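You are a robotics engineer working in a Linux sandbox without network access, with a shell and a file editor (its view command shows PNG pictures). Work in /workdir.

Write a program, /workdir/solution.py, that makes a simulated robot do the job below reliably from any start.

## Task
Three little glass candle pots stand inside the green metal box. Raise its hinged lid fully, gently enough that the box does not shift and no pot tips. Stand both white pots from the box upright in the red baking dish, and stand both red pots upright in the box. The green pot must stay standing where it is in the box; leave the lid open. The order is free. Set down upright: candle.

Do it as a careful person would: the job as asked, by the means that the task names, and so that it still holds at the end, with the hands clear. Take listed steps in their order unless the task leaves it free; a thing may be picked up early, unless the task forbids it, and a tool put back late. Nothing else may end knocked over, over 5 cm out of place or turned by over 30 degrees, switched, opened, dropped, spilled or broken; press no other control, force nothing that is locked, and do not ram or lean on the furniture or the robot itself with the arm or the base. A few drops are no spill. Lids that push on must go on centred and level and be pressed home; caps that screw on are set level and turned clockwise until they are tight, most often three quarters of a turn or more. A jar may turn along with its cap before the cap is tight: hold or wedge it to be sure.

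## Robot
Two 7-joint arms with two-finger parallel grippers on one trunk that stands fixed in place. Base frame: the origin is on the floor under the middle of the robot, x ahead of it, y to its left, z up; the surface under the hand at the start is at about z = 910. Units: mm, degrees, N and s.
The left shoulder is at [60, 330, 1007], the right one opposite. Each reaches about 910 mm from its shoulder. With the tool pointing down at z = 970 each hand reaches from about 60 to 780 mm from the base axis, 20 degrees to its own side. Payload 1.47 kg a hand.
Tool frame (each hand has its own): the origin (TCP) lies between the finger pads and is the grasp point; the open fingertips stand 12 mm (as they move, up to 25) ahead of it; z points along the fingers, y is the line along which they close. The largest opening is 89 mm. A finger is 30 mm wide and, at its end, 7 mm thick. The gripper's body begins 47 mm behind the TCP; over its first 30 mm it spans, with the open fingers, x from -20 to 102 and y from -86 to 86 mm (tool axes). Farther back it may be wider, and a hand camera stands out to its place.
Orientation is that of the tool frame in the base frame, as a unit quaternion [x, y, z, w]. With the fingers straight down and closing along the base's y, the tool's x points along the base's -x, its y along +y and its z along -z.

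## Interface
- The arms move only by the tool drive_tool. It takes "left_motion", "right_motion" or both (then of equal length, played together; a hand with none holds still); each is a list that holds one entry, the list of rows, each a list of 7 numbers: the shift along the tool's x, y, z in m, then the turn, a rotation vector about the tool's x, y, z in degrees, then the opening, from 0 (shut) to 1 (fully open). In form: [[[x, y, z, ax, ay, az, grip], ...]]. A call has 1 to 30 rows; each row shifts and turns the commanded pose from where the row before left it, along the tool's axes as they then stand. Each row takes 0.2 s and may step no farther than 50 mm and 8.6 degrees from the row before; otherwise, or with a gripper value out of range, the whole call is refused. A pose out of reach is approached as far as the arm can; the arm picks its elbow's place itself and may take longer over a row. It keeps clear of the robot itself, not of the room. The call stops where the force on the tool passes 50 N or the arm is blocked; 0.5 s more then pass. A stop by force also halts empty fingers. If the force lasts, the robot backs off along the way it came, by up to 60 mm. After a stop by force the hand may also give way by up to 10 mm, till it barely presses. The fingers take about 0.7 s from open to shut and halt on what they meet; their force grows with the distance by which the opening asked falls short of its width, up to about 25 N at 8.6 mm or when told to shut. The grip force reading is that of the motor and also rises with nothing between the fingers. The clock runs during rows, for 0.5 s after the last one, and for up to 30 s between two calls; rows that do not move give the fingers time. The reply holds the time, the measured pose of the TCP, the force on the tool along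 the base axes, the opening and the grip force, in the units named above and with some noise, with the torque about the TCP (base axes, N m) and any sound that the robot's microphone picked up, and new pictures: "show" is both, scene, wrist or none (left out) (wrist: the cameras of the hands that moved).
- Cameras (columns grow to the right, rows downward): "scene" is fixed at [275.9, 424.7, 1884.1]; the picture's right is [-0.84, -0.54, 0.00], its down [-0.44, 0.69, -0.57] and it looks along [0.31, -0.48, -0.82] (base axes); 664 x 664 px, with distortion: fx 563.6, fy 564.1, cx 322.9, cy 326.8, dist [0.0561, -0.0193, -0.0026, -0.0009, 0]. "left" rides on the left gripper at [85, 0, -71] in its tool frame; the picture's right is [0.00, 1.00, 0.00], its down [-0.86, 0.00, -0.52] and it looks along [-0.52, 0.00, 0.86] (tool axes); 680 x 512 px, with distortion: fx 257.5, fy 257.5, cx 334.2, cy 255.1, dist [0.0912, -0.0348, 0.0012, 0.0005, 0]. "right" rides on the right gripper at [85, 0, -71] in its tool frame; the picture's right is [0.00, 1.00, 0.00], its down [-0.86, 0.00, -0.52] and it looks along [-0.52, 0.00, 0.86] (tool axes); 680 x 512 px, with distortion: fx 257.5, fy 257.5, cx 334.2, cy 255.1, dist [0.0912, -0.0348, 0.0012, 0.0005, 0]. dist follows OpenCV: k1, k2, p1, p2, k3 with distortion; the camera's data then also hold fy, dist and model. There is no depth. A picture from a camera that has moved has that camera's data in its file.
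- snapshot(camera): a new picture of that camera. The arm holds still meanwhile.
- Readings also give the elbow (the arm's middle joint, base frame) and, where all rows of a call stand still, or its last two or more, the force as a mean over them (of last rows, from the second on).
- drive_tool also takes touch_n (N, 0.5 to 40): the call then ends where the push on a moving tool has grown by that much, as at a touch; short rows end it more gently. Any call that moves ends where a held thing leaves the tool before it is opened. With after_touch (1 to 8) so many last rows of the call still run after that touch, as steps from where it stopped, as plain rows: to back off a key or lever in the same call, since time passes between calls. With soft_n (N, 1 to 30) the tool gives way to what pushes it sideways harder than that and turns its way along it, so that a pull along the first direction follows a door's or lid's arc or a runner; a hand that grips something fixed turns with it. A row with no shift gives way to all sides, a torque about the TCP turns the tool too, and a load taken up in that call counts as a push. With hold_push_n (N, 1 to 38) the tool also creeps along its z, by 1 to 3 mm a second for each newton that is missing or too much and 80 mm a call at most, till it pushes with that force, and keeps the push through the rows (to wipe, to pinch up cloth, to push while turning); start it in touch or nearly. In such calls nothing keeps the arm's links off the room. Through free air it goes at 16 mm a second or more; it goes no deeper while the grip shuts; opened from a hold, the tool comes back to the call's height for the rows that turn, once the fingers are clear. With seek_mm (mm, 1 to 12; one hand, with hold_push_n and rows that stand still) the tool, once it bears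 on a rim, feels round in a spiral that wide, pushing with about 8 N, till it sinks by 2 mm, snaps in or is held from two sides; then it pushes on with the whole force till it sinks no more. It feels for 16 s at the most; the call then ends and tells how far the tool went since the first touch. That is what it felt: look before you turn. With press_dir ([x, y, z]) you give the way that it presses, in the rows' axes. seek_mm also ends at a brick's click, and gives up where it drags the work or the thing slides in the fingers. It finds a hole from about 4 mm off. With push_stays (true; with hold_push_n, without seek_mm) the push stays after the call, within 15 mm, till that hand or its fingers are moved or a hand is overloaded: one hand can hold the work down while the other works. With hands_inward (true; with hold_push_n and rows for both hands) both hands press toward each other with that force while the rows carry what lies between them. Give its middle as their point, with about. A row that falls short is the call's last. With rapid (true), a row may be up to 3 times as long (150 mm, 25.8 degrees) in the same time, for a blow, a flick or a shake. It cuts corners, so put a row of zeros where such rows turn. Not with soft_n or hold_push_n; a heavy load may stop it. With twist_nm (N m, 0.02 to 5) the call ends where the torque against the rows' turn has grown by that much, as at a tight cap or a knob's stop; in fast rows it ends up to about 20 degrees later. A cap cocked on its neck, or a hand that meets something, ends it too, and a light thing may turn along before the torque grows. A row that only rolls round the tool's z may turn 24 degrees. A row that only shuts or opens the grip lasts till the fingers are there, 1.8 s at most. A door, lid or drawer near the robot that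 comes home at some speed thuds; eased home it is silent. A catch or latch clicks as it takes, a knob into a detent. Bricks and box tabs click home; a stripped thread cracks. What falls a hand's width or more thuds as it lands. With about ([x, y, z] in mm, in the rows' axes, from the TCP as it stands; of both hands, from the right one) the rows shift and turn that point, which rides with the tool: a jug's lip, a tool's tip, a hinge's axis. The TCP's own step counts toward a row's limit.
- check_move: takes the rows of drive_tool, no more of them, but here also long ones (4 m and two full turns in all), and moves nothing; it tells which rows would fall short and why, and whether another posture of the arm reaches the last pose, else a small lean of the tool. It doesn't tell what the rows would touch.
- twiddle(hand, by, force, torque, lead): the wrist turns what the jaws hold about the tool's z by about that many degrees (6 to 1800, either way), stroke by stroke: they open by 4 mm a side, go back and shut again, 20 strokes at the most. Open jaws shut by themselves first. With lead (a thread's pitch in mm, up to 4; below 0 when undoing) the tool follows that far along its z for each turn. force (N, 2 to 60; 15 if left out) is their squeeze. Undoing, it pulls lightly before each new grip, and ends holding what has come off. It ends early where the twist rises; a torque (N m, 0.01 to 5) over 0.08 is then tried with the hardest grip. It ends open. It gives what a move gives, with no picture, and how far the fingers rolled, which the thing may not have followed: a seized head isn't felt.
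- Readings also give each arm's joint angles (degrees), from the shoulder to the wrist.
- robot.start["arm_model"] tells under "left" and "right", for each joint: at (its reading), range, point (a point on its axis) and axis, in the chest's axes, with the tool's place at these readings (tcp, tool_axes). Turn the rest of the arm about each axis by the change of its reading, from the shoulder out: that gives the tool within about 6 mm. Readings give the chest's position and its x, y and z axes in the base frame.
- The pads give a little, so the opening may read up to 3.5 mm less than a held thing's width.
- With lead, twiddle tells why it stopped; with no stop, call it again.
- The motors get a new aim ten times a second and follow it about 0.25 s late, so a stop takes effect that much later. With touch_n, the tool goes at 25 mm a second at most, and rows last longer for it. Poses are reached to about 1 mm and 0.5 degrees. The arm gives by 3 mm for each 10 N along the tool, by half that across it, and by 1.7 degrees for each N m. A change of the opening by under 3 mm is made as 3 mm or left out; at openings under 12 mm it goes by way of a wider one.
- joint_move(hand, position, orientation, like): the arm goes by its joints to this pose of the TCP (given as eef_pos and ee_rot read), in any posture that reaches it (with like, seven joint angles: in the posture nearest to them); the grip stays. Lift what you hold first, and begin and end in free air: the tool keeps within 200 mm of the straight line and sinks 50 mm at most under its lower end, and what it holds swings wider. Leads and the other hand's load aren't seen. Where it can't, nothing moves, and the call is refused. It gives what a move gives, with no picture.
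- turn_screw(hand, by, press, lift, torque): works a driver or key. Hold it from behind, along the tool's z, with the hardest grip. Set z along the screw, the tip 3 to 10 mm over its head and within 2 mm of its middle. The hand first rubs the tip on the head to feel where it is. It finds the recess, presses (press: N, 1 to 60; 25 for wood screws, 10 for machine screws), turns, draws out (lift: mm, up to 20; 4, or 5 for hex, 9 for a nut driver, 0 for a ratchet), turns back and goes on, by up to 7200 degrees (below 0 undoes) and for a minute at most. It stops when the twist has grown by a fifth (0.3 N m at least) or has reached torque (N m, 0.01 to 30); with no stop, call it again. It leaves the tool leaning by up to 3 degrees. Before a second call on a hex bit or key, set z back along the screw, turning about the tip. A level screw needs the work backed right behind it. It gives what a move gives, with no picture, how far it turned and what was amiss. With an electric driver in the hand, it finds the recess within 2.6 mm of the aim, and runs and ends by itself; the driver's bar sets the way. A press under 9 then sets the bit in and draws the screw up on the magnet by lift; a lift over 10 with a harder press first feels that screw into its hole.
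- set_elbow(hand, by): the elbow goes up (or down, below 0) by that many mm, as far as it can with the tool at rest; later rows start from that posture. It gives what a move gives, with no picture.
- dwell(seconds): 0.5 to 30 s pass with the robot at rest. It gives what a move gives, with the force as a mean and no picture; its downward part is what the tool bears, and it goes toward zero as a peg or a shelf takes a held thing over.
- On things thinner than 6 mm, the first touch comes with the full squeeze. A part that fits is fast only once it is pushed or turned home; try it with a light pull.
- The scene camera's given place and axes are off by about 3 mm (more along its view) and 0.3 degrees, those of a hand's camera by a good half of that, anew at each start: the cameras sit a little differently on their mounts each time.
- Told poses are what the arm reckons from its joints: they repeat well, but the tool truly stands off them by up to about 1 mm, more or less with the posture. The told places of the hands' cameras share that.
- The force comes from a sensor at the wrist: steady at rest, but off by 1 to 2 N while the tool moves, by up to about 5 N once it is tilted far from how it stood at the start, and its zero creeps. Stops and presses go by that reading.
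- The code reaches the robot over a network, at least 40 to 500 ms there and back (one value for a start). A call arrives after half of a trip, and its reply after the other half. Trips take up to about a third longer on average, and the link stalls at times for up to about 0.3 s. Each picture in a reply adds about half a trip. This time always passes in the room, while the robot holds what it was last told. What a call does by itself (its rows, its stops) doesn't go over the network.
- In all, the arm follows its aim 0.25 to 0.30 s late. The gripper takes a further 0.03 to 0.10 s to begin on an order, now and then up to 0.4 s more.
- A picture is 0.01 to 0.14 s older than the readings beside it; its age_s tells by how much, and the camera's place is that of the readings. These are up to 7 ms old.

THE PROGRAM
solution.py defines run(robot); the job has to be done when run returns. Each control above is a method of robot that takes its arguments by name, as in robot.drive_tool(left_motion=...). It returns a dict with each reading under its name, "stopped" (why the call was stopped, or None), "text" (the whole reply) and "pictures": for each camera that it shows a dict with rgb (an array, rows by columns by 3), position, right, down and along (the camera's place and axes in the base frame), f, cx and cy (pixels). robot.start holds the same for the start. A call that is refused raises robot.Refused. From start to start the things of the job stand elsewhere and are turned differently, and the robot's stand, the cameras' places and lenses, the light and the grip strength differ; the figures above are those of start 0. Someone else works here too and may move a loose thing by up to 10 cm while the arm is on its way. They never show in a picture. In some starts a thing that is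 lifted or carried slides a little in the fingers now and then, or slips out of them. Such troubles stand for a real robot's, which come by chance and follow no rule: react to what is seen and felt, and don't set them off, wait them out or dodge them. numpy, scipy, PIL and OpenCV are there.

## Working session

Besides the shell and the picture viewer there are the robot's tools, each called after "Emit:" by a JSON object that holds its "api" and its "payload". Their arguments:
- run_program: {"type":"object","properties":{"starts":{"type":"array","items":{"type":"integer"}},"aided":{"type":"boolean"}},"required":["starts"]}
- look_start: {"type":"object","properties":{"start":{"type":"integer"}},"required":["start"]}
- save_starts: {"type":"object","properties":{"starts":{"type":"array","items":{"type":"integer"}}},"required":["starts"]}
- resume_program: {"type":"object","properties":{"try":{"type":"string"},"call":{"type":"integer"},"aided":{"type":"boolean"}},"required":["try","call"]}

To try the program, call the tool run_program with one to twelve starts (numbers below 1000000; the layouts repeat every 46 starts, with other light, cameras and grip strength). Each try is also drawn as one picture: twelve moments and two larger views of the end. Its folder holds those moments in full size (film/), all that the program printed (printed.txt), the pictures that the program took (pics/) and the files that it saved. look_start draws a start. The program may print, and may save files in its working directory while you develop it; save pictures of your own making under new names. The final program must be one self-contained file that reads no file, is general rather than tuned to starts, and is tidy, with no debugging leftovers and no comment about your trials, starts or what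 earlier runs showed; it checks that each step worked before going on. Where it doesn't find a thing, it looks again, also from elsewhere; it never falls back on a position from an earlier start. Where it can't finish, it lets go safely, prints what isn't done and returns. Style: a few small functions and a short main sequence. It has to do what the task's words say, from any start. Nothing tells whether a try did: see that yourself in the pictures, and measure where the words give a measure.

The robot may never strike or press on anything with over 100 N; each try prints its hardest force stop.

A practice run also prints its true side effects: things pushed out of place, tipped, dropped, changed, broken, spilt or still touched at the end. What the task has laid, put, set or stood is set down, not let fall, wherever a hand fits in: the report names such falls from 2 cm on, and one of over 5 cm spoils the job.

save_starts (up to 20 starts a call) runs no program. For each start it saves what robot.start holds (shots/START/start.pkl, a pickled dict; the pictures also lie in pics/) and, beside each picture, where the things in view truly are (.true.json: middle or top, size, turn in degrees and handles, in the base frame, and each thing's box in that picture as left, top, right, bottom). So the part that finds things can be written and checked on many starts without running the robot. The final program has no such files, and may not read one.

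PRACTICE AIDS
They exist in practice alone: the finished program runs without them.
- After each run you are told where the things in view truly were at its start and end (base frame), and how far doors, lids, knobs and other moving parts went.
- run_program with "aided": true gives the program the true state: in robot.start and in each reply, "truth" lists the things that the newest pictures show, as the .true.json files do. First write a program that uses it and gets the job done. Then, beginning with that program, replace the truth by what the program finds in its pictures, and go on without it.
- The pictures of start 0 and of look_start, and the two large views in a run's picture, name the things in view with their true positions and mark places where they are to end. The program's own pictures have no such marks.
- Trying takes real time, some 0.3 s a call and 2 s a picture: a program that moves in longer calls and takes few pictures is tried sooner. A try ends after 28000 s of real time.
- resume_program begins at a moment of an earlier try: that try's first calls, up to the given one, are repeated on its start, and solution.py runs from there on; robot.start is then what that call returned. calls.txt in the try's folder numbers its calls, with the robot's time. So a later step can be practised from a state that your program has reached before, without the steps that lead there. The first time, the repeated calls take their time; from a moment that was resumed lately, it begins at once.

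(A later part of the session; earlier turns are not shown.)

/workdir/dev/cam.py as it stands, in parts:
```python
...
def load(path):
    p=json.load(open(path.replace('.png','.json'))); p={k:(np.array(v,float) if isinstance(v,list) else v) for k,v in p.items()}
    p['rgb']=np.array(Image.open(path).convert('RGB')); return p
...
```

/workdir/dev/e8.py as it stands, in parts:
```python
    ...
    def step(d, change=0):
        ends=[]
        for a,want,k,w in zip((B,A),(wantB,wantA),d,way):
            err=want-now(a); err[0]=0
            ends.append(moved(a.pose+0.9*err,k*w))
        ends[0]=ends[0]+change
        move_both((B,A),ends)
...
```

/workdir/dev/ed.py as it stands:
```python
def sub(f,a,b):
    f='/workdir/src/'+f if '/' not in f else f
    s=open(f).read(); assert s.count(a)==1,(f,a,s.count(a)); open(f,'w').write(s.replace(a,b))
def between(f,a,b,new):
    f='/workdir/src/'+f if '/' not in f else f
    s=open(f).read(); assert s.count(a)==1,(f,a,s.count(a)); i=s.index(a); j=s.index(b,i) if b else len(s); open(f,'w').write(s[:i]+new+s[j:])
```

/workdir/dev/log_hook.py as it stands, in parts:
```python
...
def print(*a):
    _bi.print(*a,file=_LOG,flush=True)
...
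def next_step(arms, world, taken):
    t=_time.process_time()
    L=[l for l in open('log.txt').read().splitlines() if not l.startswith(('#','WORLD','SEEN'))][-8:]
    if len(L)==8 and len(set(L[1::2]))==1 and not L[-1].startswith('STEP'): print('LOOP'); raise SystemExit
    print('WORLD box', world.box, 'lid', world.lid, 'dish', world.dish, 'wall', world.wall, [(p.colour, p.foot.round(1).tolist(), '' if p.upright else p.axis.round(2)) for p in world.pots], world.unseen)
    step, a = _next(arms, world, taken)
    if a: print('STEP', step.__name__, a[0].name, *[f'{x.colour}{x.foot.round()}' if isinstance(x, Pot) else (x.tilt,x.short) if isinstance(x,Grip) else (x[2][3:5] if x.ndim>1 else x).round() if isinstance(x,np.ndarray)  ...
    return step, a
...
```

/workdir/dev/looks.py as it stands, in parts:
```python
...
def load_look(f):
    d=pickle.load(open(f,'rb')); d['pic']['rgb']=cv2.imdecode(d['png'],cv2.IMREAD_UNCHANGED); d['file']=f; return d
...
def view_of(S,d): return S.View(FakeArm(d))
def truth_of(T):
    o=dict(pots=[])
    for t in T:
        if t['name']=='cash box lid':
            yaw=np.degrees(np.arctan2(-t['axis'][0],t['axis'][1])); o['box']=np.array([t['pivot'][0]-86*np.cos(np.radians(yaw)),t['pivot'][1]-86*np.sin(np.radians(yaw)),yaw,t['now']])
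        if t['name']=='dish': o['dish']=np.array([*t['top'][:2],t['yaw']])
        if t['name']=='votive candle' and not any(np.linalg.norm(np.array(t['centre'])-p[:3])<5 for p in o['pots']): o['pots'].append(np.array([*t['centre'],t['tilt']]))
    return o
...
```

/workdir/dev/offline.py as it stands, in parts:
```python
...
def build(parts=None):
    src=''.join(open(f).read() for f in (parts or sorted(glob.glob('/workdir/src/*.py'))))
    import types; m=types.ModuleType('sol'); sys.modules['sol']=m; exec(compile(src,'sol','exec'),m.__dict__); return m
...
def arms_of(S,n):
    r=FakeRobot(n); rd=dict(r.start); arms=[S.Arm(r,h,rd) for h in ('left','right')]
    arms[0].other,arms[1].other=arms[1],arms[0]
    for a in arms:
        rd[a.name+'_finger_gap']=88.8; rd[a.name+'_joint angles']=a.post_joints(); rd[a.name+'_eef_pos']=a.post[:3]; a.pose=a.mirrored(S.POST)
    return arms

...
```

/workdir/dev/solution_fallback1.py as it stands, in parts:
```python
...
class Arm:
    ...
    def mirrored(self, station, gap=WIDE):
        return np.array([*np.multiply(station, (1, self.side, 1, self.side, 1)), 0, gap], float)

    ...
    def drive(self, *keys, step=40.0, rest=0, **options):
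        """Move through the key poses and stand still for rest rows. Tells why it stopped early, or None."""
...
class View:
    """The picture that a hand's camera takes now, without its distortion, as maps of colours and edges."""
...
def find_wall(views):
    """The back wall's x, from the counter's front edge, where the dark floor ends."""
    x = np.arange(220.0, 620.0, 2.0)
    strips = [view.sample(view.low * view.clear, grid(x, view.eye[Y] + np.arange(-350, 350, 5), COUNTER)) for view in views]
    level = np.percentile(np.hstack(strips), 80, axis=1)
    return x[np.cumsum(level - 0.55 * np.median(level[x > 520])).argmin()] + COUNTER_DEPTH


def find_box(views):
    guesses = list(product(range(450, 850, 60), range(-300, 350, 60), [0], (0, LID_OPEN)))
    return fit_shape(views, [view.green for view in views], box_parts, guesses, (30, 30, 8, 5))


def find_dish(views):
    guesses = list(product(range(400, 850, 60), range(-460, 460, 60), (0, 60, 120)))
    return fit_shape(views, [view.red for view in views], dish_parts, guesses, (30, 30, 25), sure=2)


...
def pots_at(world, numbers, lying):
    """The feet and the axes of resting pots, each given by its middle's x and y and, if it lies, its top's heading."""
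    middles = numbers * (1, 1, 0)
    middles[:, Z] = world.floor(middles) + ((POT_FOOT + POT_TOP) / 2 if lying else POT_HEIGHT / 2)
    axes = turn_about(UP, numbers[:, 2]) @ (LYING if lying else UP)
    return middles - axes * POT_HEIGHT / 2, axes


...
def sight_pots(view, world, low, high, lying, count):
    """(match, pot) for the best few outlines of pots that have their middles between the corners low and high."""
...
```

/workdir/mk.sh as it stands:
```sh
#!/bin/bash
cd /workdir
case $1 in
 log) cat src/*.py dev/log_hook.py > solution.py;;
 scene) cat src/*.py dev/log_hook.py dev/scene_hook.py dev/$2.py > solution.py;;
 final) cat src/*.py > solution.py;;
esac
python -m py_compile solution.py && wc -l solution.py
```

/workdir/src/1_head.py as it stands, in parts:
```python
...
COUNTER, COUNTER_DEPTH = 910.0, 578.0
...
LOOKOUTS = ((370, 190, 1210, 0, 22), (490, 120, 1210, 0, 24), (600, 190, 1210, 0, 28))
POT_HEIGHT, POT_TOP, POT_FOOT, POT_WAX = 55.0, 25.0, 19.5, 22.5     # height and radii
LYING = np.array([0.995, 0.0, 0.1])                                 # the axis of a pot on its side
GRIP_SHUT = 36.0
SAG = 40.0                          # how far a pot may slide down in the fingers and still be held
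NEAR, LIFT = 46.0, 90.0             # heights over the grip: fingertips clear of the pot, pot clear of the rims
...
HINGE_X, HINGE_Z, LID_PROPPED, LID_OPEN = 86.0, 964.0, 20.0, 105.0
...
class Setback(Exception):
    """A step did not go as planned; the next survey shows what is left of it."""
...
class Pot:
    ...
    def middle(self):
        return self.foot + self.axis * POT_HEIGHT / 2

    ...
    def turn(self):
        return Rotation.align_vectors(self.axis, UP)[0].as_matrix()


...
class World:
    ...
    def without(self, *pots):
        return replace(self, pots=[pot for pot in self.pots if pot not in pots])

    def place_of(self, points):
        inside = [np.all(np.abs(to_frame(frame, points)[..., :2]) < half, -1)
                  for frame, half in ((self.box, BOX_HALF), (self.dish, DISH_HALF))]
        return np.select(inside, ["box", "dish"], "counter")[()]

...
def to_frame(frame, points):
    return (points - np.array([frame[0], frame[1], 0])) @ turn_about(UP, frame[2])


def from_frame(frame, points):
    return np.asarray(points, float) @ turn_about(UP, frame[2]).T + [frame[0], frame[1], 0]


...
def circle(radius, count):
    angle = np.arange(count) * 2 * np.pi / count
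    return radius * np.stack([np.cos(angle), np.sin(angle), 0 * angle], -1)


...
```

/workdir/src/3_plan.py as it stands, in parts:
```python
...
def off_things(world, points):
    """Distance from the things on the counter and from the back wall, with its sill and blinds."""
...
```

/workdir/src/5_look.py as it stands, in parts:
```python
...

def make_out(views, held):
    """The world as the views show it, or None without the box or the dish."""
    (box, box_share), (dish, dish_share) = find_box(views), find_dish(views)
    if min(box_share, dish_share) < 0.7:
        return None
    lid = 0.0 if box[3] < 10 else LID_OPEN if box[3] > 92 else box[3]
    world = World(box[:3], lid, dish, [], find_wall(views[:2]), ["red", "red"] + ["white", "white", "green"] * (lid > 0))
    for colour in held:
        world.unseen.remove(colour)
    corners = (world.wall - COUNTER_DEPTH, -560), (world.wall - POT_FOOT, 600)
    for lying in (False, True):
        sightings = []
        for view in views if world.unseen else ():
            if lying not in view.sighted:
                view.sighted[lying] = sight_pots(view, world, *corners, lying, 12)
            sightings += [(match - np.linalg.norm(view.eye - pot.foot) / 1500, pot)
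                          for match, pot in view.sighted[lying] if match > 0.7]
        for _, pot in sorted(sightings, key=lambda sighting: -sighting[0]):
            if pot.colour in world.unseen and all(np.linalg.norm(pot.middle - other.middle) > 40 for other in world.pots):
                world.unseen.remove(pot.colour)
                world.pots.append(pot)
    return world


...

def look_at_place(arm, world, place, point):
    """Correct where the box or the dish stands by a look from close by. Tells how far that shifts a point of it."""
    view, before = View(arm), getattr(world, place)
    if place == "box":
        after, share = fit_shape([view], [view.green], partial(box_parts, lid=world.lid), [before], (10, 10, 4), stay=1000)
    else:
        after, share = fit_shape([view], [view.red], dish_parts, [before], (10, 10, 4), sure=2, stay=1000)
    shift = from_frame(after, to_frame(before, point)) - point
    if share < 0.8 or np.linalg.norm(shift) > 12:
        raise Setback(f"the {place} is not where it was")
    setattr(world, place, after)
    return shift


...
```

View /workdir/pics/a1.png

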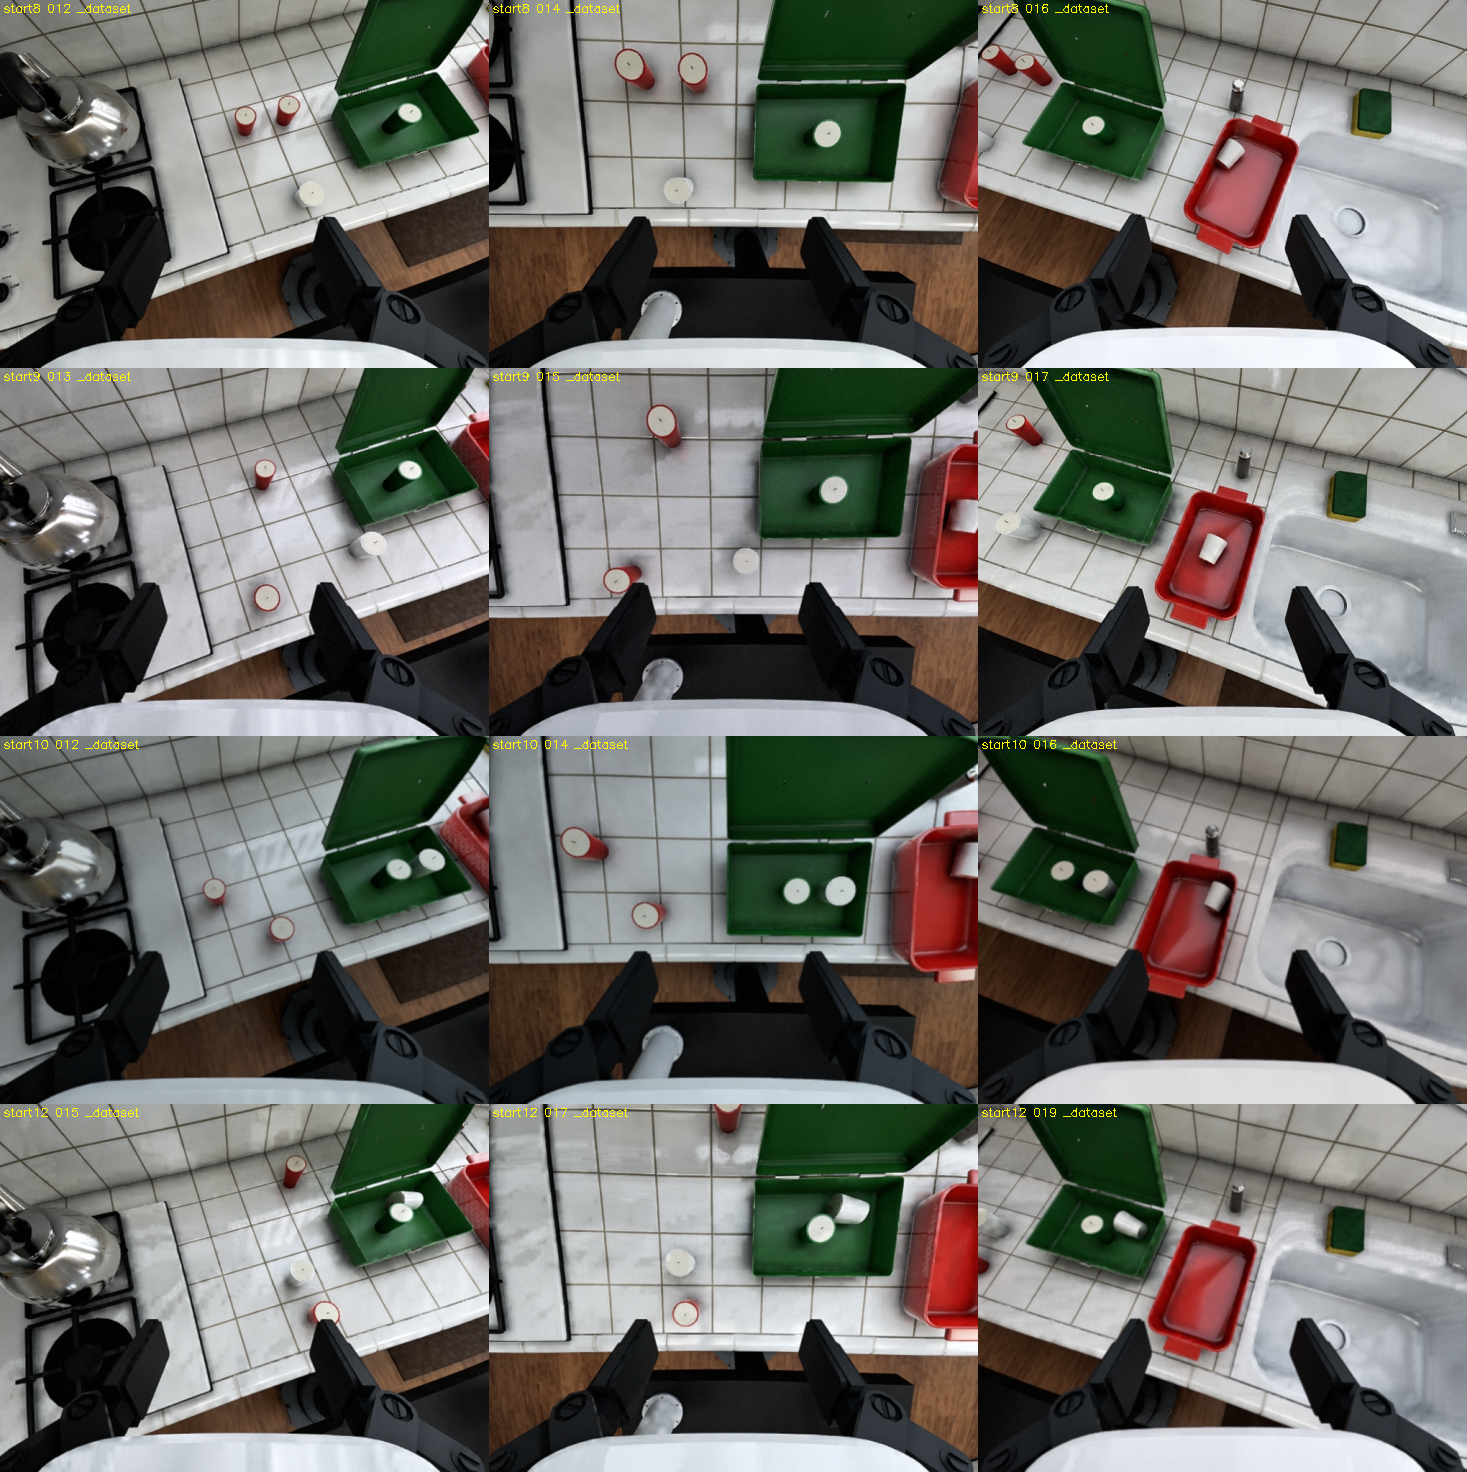

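```bash
cd /workdir; cat > dev/p8.py <<'E'
"""score true pots and best false sightings in staged data: p8.py lying(0/1) rundirs"""
import sys; sys.path.insert(0,'dev')
from offline import *; from looks import *
S=build(); np.set_printoptions(precision=0,suppress=True,linewidth=200)
lying=bool(int(sys.argv[1]))
def dataset(d):
    L=[load_look(f) for f in sorted(glob.glob(f'runs/{d}/look*.pkl'))[-8:]]
    T=truth_of(sum([l['truth'] for l in L],[])); return L,T
for d in sys.argv[2:]:
    L,T=dataset(d); V=[view_of(S,l) for l in L]
    w=S.World(T['box'][:3],105.,T['dish'],[],S.find_wall([V[0],V[4]]),[])
    corners=(w.wall-578,-560),(w.wall-19.5,600)
    rows={i:['  -  ']*8 for i in range(len(T['pots']))}; false=[]
    for k,v in enumerate(V):
        for m,p in S.sight_pots(v,w,*corners,lying,12):
            e=[np.linalg.norm(p.middle[:2]-t[:2]) for t in T['pots']]; i=np.argmin(e)
            if e[i]<12: rows[i][k]=f"{m:.2f}{(p.colour or '?')[0]}"
            elif m>0.5+0.12*lying and e[i]>40: false.append((round(float(m),2),k,(p.colour or '?')[0],p.middle[:2].round().astype(int).tolist()))
    print(d)
    for i,t in enumerate(T['pots']):
        if (t[3]>45)==lying: print('  ',t,w.place_of(t[:3]),' '.join(rows[i]))
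    print('   false',sorted(false)[::-1][:7])
E
export OMP_NUM_THREADS=1; (python dev/p8.py 0 032_start{6,8,9,10,12} > /tmp/c1.txt &  python dev/p8.py 1 032_start{8,9,10,12} > /tmp/c2.txt; wait); cat /tmp/c1.txt /tmp/c2.txt
```

```text
032_start6
   [659.  37. 941.   0.] box 0.82w 0.64? 0.92w 0.87w 0.94w 0.52? 0.96w 0.95w
   [583. 156. 937.   0.] counter 0.68w 0.76w 0.88w 0.86w 0.65w 0.78w 0.79w 0.64w
   [719. 325. 937.   0.] counter 0.80r   -   0.91r 0.90r 0.81r   -     -     -  
   [ 638. -136.  941.    0.] box 0.84r 0.92r 0.98r 0.98r 0.89r 0.82r 0.97r 0.99r
   [614. -50. 941.   0.] box 0.97g 0.95g 0.93g 0.94g 0.92g 0.93g 0.97g 0.95g
   false [(0.63, 4, '?', [592, -90]), (0.6, 7, 'w', [566, -524]), (0.58, 5, 'w', [289, -72]), (0.58, 5, '?', [578, -76]), (0.55, 6, 'r', [530, -503]), (0.55, 4, 'w', [652, -262]), (0.55, 0, 'w', [580, 531])]
032_start8
   [483. 216. 937.   0.] counter 0.68w 0.86w 0.75w 0.55w   -   0.60w 0.73w 0.73w
   [693. 286. 937.   0.] counter 0.87r   -   0.87r 0.90r 0.87r   -   0.74?   -  
   [690. 183. 937.   0.] counter 0.88r   -   0.90r 0.95r 0.85r   -   0.90r 0.90r
   [586. -50. 941.   0.] box 0.97g 0.96g 0.93g 0.93g 0.93g 0.96g 0.96g 0.85g
   false [(0.62, 6, '?', [383, -85]), (0.6, 7, '?', [671, 138]), (0.6, 0, 'w', [870, 544]), (0.58, 6, '?', [665, 232]), (0.58, 5, 'g', [642, -194]), (0.56, 7, 'w', [626, -525]), (0.55, 6, 'r', [578, -497])]
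032_start9
   [475.  86. 937.   0.] counter 0.74w 0.84w 0.89w 0.51w 0.54w 0.68w 0.70w   -  
   [711. 230. 937.   0.] counter 0.89r   -   0.87r 0.90r 0.87r   -   0.90r 0.79r
   [439. 325. 937.   0.] counter 0.94r 0.95r 0.87r 0.76r   -     -   0.73?   -  
   [601. -63. 941.   0.] box 0.96g 0.96g 0.93g 0.95g 0.90g 0.97g 0.97g 0.94g
   false [(0.61, 6, 'w', [551, -467]), (0.56, 5, '?', [560, -92]), (0.56, 4, '?', [572, -100]), (0.56, 1, '?', [576, -24]), (0.55, 6, 'w', [752, -225]), (0.54, 7, 'w', [600, -492]), (0.54, 0, 'w', [630, 576])]
032_start10
   [547. -75. 941.   0.] box 0.84w 0.90w 0.89w 0.90w 0.92w 0.94w 0.99w 0.90w
   [502. 272. 937.   0.] counter 0.84r 0.89r 0.90r 0.81r   -     -   0.91r   -  
   [625. 378. 937.   0.] counter 0.79r 0.91r 0.91r 0.89r   -     -     -     -  
   [547.   0. 941.   0.] box 0.94g 0.97g 0.95g 0.67g 0.78g 0.93g 0.95g 0.62g
   false [(0.65, 7, 'w', [628, -504]), (0.64, 0, '?', [530, 42]), (0.63, 7, 'w', [484, -150]), (0.61, 5, 'w', [542, -492]), (0.59, 5, 'w', [414, 211]), (0.58, 1, '?', [522, 35]), (0.57, 0, 'w', [868, 590])]
032_start12
   [541. 212. 937.   0.] counter 0.51w 0.61w 0.77w 0.69w 0.49?   -   0.59w 0.57w
   [801. 125. 937.   0.] counter 0.89r   -     -   0.85r   -     -     -     -  
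   [445. 203. 937.   0.] counter 0.72r 0.93r 0.88r 0.90r   -   0.88r 0.91r 0.89r
   [601. -38. 941.   0.] box 0.93g 0.94g 0.91g 0.94g 0.89g 0.96g 0.96g 0.90g
   false [(0.65, 7, 'w', [588, -198]), (0.63, 7, 'w', [534, -195]), (0.61, 7, 'w', [600, -497]), (0.6, 6, 'w', [552, -461]), (0.59, 5, 'w', [554, -197]), (0.58, 0, 'w', [514, 248]), (0.57, 5, 'w', [512, -488])]
032_start8
   [ 625. -346.  937.   84.] dish   -     -     -     -   0.92w 0.87w 0.67w 0.88w
   false [(0.81, 4, '?', [607, -2]), (0.8, 7, 'w', [882, -185]), (0.8, 6, 'w', [716, 229]), (0.79, 4, 'w', [466, 116]), (0.79, 3, 'w', [620, -241]), (0.79, 0, 'w', [720, -324]), (0.78, 3, 'w', [884, 184])]
032_start9
   [ 556. -327.  937.   84.] dish   -     -   0.72w   -   0.96w 0.92w 0.95w   -  
   false [(0.84, 6, 'w', [564, -215]), (0.81, 4, 'w', [457, -207]), (0.81, 4, '?', [624, -16]), (0.8, 2, 'w', [775, 70]), (0.79, 6, 'w', [565, 113]), (0.79, 2, 'w', [775, 127]), (0.79, 2, 'w', [728, 127])]
032_start10
   [ 602. -324.  937.   84.] dish   -     -     -     -   0.87w 0.91w 0.95w 0.94w
   false [(0.79, 7, 'w', [625, -143]), (0.77, 7, 'w', [884, -199]), (0.75, 3, 'w', [887, 188]), (0.75, 0, 'w', [908, -64]), (0.74, 3, 'w', [522, 188]), (0.74, 2, '?', [489, -118]), (0.74, 1, 'w', [476, 594])]
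032_start12
   [639. -97. 936.  84.] box   -     -   0.74w 0.72w 0.90w 0.95w 0.94w 0.93w
   false [(0.81, 6, 'w', [567, -200]), (0.81, 3, 'w', [634, 134]), (0.8, 6, 'w', [527, -196]), (0.78, 4, '?', [630, 8]), (0.77, 5, 'w', [612, -197]), (0.77, 2, 'w', [573, 126]), (0.77, 0, 'w', [832, 404])]
```

```bash
cd /workdir; python - <<'E'
import sys; sys.path.insert(0,'dev')
from ed import *
between('5_look.py',"def make_out(","def look_at_place(",'''def add_pots(views, world, lying):
    """Add to the world those of its missing pots that the views, taken together, show standing or lying."""
    def evidence(pot):
        return sum(max(match - CHANCE[lying], 0) for _, match, other in sightings
                   if np.linalg.norm(other.middle - pot.middle) < 9 and other.axis @ pot.axis > 0.9)

    corners = (world.wall - COUNTER_DEPTH, -560), (world.wall - POT_FOOT, 600)
    for view in views:
        if lying not in view.sighted:
            view.sighted[lying] = sight_pots(view, world, *corners, lying, 12)
    sightings = [(view, match, pot) for view in views for match, pot in view.sighted[lying]]
    ranked = [(min(evidence(pot), 0.5) + match - np.linalg.norm(view.eye - pot.foot) / 1500, pot)
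              for view, match, pot in sightings if evidence(pot) > 0.22]
    for _, pot in sorted(ranked, key=lambda entry: -entry[0]):
        if pot.colour in world.unseen and all(np.linalg.norm(pot.middle - other.middle) > 40 for other in world.pots):
            world.unseen.remove(pot.colour)
            world.pots.append(pot)


def make_out(views, held):
    """The world with its standing pots as the views show it, or None without the box or the dish."""
    (box, box_share), (dish, dish_share) = find_box(views), find_dish(views)
    if min(box_share, dish_share) < 0.7:
        return None
    lid = 0.0 if box[3] < 10 else LID_OPEN if box[3] > 92 else box[3]
    world = World(box[:3], lid, dish, [], find_wall(views[:2]), ["red", "red"] + ["white", "white", "green"] * (lid > 0))
    for colour in held:
        world.unseen.remove(colour)
    add_pots(views, world, lying=False)
    return world


def survey(arms, known=()):
    """What is where, as seen from the posts, and from the lookouts too for as long as something is missing.

    Of the pots known before, it keeps only which ones were set down with care."""
    views, held = [View(arm) for arm in arms], [arm.colour for arm in arms if arm.holds_pot]
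    world = make_out(views, held)
    for lookout, arm in product(LOOKOUTS, arms):
        if (world is None or world.unseen) and not arm.holds_pot:
            arm.drive(arm.mirrored(lookout), rest=2)
            views.append(View(arm))
            arm.drive(arm.post, rest=2)
            world = make_out(views, held)
    if world is None:
        raise Setback("the box or the dish is nowhere to be seen")
    if world.unseen:
        add_pots(views, world, lying=True)
    for pot in world.pots:
        pot.set_down = any(old.set_down and np.linalg.norm(old.foot - pot.foot) < 20 for old in known)
    return world


''')
sub('1_head.py',"GRIP_SHUT = 36.0\n","CHANCE = (0.5, 0.7)                 # how well a standing or a lying pot's outline may match where there is none\nGRIP_SHUT = 36.0\n")
E
cat > dev/p9.py <<'E'
"""survey + plan on staged data: p9.py rundirs"""
import sys; sys.path.insert(0,'dev')
from offline import *; from looks import *
S=build(); np.set_printoptions(precision=0,suppress=True,linewidth=200)
for d in sys.argv[1:]:
    L=[load_look(f) for f in sorted(glob.glob(f'runs/{d}/look*.pkl'))[-8:]]; T=truth_of(sum([l['truth'] for l in L],[]))
    V=[view_of(S,L[i]) for i in (0,4,1,5,2,6,3,7)]; t0=time.time()
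    for n in range(2,9):
        w=S.make_out(V[:n],[])
        if w and not w.unseen: break
    if w.unseen: S.add_pots(V,w,True)
    print(d,'views',n,f'{time.time()-t0:.0f}s',w.unseen,[(p.colour[0],p.upright,round(min(np.linalg.norm(p.middle[:2]-t[:2]) for t in T['pots']),1)) for p in w.pots])
    pickle.dump((w.box,w.dish,w.wall,[(p.colour,p.foot,p.axis) for p in w.pots]),open(f'runs/{d}/world.pkl','wb'))
    for ly in (False,True):
        if ly and True not in V[0].sighted: continue
        sg=[s for v in V for s in v.sighted.get(ly,[])]
        ev=lambda pot: sum(max(m-S.CHANCE[ly],0) for m,o in sg if np.linalg.norm(o.middle-pot.middle)<9 and o.axis@pot.axis>0.9)
        print('   false',ly,sorted({(round(float(ev(p)),2),p.colour or '?',*p.middle[:2].round().tolist()) for m,p in sg if min(np.linalg.norm(p.middle[:2]-t[:2]) for t in T['pots'])>35})[::-1][:4])
E
export OMP_NUM_THREADS=1; (python dev/p9.py 032_start{6,8,9} > /tmp/c1.txt &  python dev/p9.py 032_start{10,12} > /tmp/c2.txt; wait); cat /tmp/c1.txt /tmp/c2.txt
```

```text
032_start6 views 2 1s [] [('g', np.True_, np.float64(2.0)), ('r', np.True_, np.float64(3.0)), ('w', np.True_, np.float64(3.5)), ('r', np.True_, np.float64(0.5)), ('w', np.True_, np.float64(0.7))]
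   false False [(0.13, '?', 592.0, -90.0), (0.05, 'white', 652.0, -262.0), (0.05, 'white', 580.0, 531.0), (0.04, 'white', 558.0, 192.0)]
032_start8 views 8 44s [] [('g', np.True_, np.float64(1.1)), ('r', np.True_, np.float64(0.8)), ('r', np.True_, np.float64(3.5)), ('w', np.True_, np.float64(2.1)), ('w', np.False_, np.float64(0.5))]
   false False [(0.13, '?', 671.0, 138.0), (0.13, '?', 670.0, 142.0), (0.12, '?', 383.0, -85.0), (0.1, 'white', 870.0, 544.0)]
   false True [(0.11, 'white', 622.0, -241.0), (0.11, 'white', 620.0, -241.0), (0.11, 'white', 515.0, -236.0), (0.11, 'white', 514.0, -230.0)]
032_start9 views 8 48s [] [('g', np.True_, np.float64(3.5)), ('r', np.True_, np.float64(3.2)), ('r', np.True_, np.float64(4.9)), ('w', np.True_, np.float64(2.4)), ('w', np.False_, np.float64(3.8))]
   false False [(0.11, 'white', 551.0, -467.0), (0.06, '?', 576.0, -24.0), (0.06, '?', 572.0, -100.0), (0.06, '?', 560.0, -92.0)]
   false True [(0.14, 'white', 564.0, -215.0), (0.11, 'white', 457.0, -207.0), (0.11, '?', 624.0, -16.0), (0.1, 'white', 775.0, 70.0)]
032_start10 views 8 44s [] [('w', np.True_, np.float64(0.5)), ('g', np.True_, np.float64(1.4)), ('r', np.True_, np.float64(1.3)), ('r', np.True_, np.float64(1.3)), ('w', np.False_, np.float64(2.8))]
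   false False [(0.15, 'white', 628.0, -504.0), (0.14, '?', 530.0, 42.0), (0.13, 'white', 484.0, -150.0), (0.11, 'white', 542.0, -492.0)]
   false True [(0.09, 'white', 625.0, -143.0), (0.07, 'white', 884.0, -199.0), (0.05, 'white', 908.0, -64.0), (0.05, 'white', 887.0, 188.0)]
032_start12 views 8 48s [] [('g', np.True_, np.float64(1.0)), ('r', np.True_, np.float64(0.7)), ('r', np.True_, np.float64(0.9)), ('w', np.True_, np.float64(1.1)), ('w', np.False_, np.float64(0.7))]
   false False [(0.15, 'white', 588.0, -198.0), (0.13, 'white', 534.0, -195.0), (0.11, 'white', 600.0, -497.0), (0.1, 'white', 552.0, -461.0)]
   false True [(0.11, 'white', 634.0, 134.0), (0.11, 'white', 567.0, -200.0), (0.1, 'white', 527.0, -196.0), (0.08, '?', 630.0, 8.0)]
```

```bash
cd /workdir; head -c 300 dev/layouts.json; echo; cat > dev/cover2.py <<'E'
"""coverage of lying pots: cover2.py seed n place"""
import sys; sys.path.insert(0,'dev')
from offline import *
S=build(); np.set_printoptions(precision=0,suppress=True,linewidth=200); rng=np.random.default_rng(int(sys.argv[1]))
L=json.load(open('dev/layouts.json')); ok=0; place=sys.argv[3]
def say(step,a): return 'NONE' if a is None else f"{step.__name__} {a[0].name[0]} t{a[3].tilt} d{a[3].depth} {a[5] if step is S.draw_out else a[5][0] if len(a[5][1])>1 else a[5]}"
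for k in range(int(sys.argv[2])):
    n=rng.choice(list(L)); l=L[n]; box=np.array(l['box']); arms=arms_of(S,int(n))
    w=S.World(box,105.,np.array(l['dish']),[S.Pot('green',S.from_frame(box,(0,0,914)))],l['wall'],[])
    while 1:
        h=rng.uniform(-180,180)
        if place=='counter': p=np.array(l['pots'][rng.integers(2)][:2])+rng.normal(0,35,2)
        elif place=='box': p=S.from_frame(box,(rng.uniform(-60,60),rng.uniform(-100,100),0))[:2]
        else: p=S.from_frame(w.dish,(rng.uniform(-95,95),rng.uniform(-55,55),0))[:2]
        (f,),(ax,)=S.pots_at(w,np.array([[*p,h]]),True); pot=S.Pot('red' if place=='counter' else 'white',f,ax)
        dense=pot.foot+np.vstack([S.circle(19.5+0.1*z,40)+z*S.UP for z in range(0,56,5)])@pot.turn.T
        if w.place_of(pot.middle)==place and S.off_things(w,dense).min()>0.3 and p[0]>l['wall']-578+25: break
    w.pots.append(pot)
    t0=time.time(); step,a=S.next_step(arms,w,[])
    loc=p if place=='counter' else S.to_frame(box if place=='box' else w.dish,pot.middle)[:2]
    if a is None or step is not S.carry or len(a[5][1])==1 or time.time()-t0>15: print(n,box[:2],loc,round(h),f'gap {S.off_things(w.without(pot),dense).min():.0f}',say(step,a),f'{time.time()-t0:.0f}s',flush=True)
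    else: ok+=1
print('direct',ok)
E
export OMP_NUM_THREADS=1; (python dev/cover2.py 1 36 counter > /tmp/c1.txt &  python dev/cover2.py 2 20 box > /tmp/c2.txt; wait); cat /tmp/c1.txt /tmp/c2.txt
```

```text
{"0": {"box": [631.1, 4.2, 0.4], "dish": [507.2, -327.9, 9.1], "wall": 918.0, "reds": [[861.0, 195.0], [725.0, 281.0]]}, "1": {"box": [650.7, -119.0, 0.3], "dish": [585.7, -374.3, -7.2], "wall": 966.0, "reds": [[889.0, 230.0], [549.0, 292.0]]}, "2": {"box": [603.7, 2.5, -0.2], "dish": [542.1, -314.9
33 [600.  20.] [ 38. -82.] -73 gap 1 NONE 3s
10 [546.   0.] [ 27. -62.] 36 gap 13 NONE 3s
35 [650. -74.] [-13. -63.] 66 gap 8 carry r t70 d13.25 ('counter', [(10, 250, 0)]) 18s
2 [604.   2.] [ 1. 78.] -55 gap 6 NONE 3s
35 [650. -74.] [-47. -79.] 70 gap 2 NONE 3s
31 [600. -47.] [11. 72.] 6 gap 18 NONE 3s
8 [585. -50.] [14. 66.] 141 gap 15 NONE 3s
17 [655.   0.] [-34. -80.] 8 gap 14 NONE 3s
20 [705.  51.] [-5. 80.] 73 gap 3 NONE 3s
1 [ 651. -119.] [-39. -64.] -109 gap 6 NONE 3s
31 [600. -47.] [ 32. -87.] 23 gap 2 NONE 3s
24 [566.   0.] [ 26. -61.] 21 gap 16 NONE 3s
19 [550.  51.] [ 21. -59.] 146 gap 1 NONE 3s
21 [509.   0.] [-4. 64.] -87 gap 9 carry l t70 d13.25 ('counter', [(10, 250, 0)]) 15s
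21 [509.   0.] [23. 78.] 46 gap 2 NONE 3s
4 [702.   1.] [28. 76.] 149 gap 6 NONE 3s
32 [600. -30.] [ 49. -46.] 82 gap 0 NONE 2s
4 [702.   1.] [-32. -85.] 77 gap 2 NONE 2s
6 [613. -50.] [-17. -62.] -11 gap 16 NONE 3s
29 [550. -18.] [-38.  60.] -9 gap 9 NONE 2s
direct 0Traceback (most recent call last):
  File "/workdir/dev/cover2.py", line 12, in <module>
    if place=='counter': p=np.array(l['pots'][rng.integers(2)][:2])+rng.normal(0,35,2)
                                    ~^^^^^^^^
KeyError: 'pots'
```

```bash
cd /workdir; sed -i "s/l\['pots'\]/l['reds']/" dev/cover2.py; export OMP_NUM_THREADS=1; (python dev/cover2.py 1 30 counter > /tmp/c1.txt &  python dev/cover2.py 2 16 dish > /tmp/c2.txt; wait); cat /tmp/c1.txt /tmp/c2.txt
```

```text
9 [600. -62.] [692. 250.] -28 gap 140 NONE 3s
32 [600. -30.] [811. 355.] 104 gap 31 NONE 3s
39 [626. -50.] [762. 237.] -35 gap 95 NONE 3s
0 [631.   4.] [770. 316.] -79 gap 118 NONE 3s
2 [604.   2.] [818. 157.] 115 gap 83 carry l t-30 d18.25 ('counter', [(10, 250, 0)]) 25s
24 [566.   0.] [788. 127.] -177 gap 51 NONE 3s
19 [550.  51.] [814. 263.] 58 gap 18 NONE 3s
0 [631.   4.] [862. 145.] -142 gap 22 NONE 3s
13 [600.  18.] [652. 286.] 179 gap 123 carry l t-30 d18.25 ('counter', [(10, 250, 0)]) 11s
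30 [550. -32.] [715.  70.] -45 gap 26 NONE 3s
direct 20
33 [600.  20.] [-43.  17.] -160 gap 13 carry r t62 d14.25 ('counter', [(10, 250, 0)]) 23s
10 [546.   0.] [-66.  -7.] 22 gap 4 NONE 3s
27 [550. 152.] [66. 16.] 65 gap 17 NONE 3s
26 [600.  35.] [ 3. 10.] -34 gap 23 carry r t70 d13.25 ('counter', [(10, 250, 0)]) 19s
18 [550. 178.] [-0. 21.] 119 gap 16 NONE 3s
34 [559.   0.] [  4. -31.] -58 gap 1 carry r t70 d13.25 ('counter', [(10, 250, 0)]) 14s
4 [702.   1.] [ 64. -13.] 143 gap 7 NONE 3s
27 [550. 152.] [ 51. -10.] 33 gap 19 carry l t62 d14.25 ('counter', [(10, 250, 0)]) 15s
38 [600.  72.] [23.  0.] -4 gap 35 carry r t70 d13.25 ('counter', [(10, 250, 0)]) 18s
17 [655.   0.] [14. 13.] 90 gap 27 carry r t70 d13.25 ('counter', [(10, 250, 0)]) 17s
37 [600. 160.] [-10. -20.] 173 gap 11 NONE 3s
9 [600. -62.] [-25.   3.] -40 gap 31 carry r t70 d13.25 ('counter', [(10, 250, 0)]) 21s
1 [ 651. -119.] [-67. -32.] -178 gap 5 NONE 3s
30 [550. -32.] [ 22. -24.] -71 gap 20 carry r t70 d13.25 ('counter', [(10, 250, 0)]) 15s
17 [655.   0.] [12. 30.] -105 gap 9 NONE 3s
direct 1
```

```bash
cd /workdir; ./mk.sh log; cat dev/sum.py
```

```text
1269 solution.py
import sys,glob,re
for d in sorted(glob.glob(f'/workdir/runs/{int(sys.argv[1]):03d}_*'),key=lambda d:int(d.split('start')[-1])):
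    if len(sys.argv)>2 and d.split('start')[-1] not in sys.argv[2:]: continue
    print('==',d.split('/')[-1])
    for l in open(d+'/log.txt'):
        l=l.rstrip()
        if l.startswith('#'):
            if 'heard' in l or ('stopped' in l and 'set_down' not in l): print('   ',re.sub(r'q\[.*?\]|: the force on the tool.*?mu','',l)[:170])
        elif l.startswith('WORLD'): w=l
        elif l.startswith('STEP'): print(re.sub(r'np\.float64|array|\s(?=\s)','',l)[:150], re.search(r'box \[[^\]]*\]',w).group(0))
        elif l.startswith(('HELD','SEEN')): pass
        elif l.strip(): print(l[:130])
```

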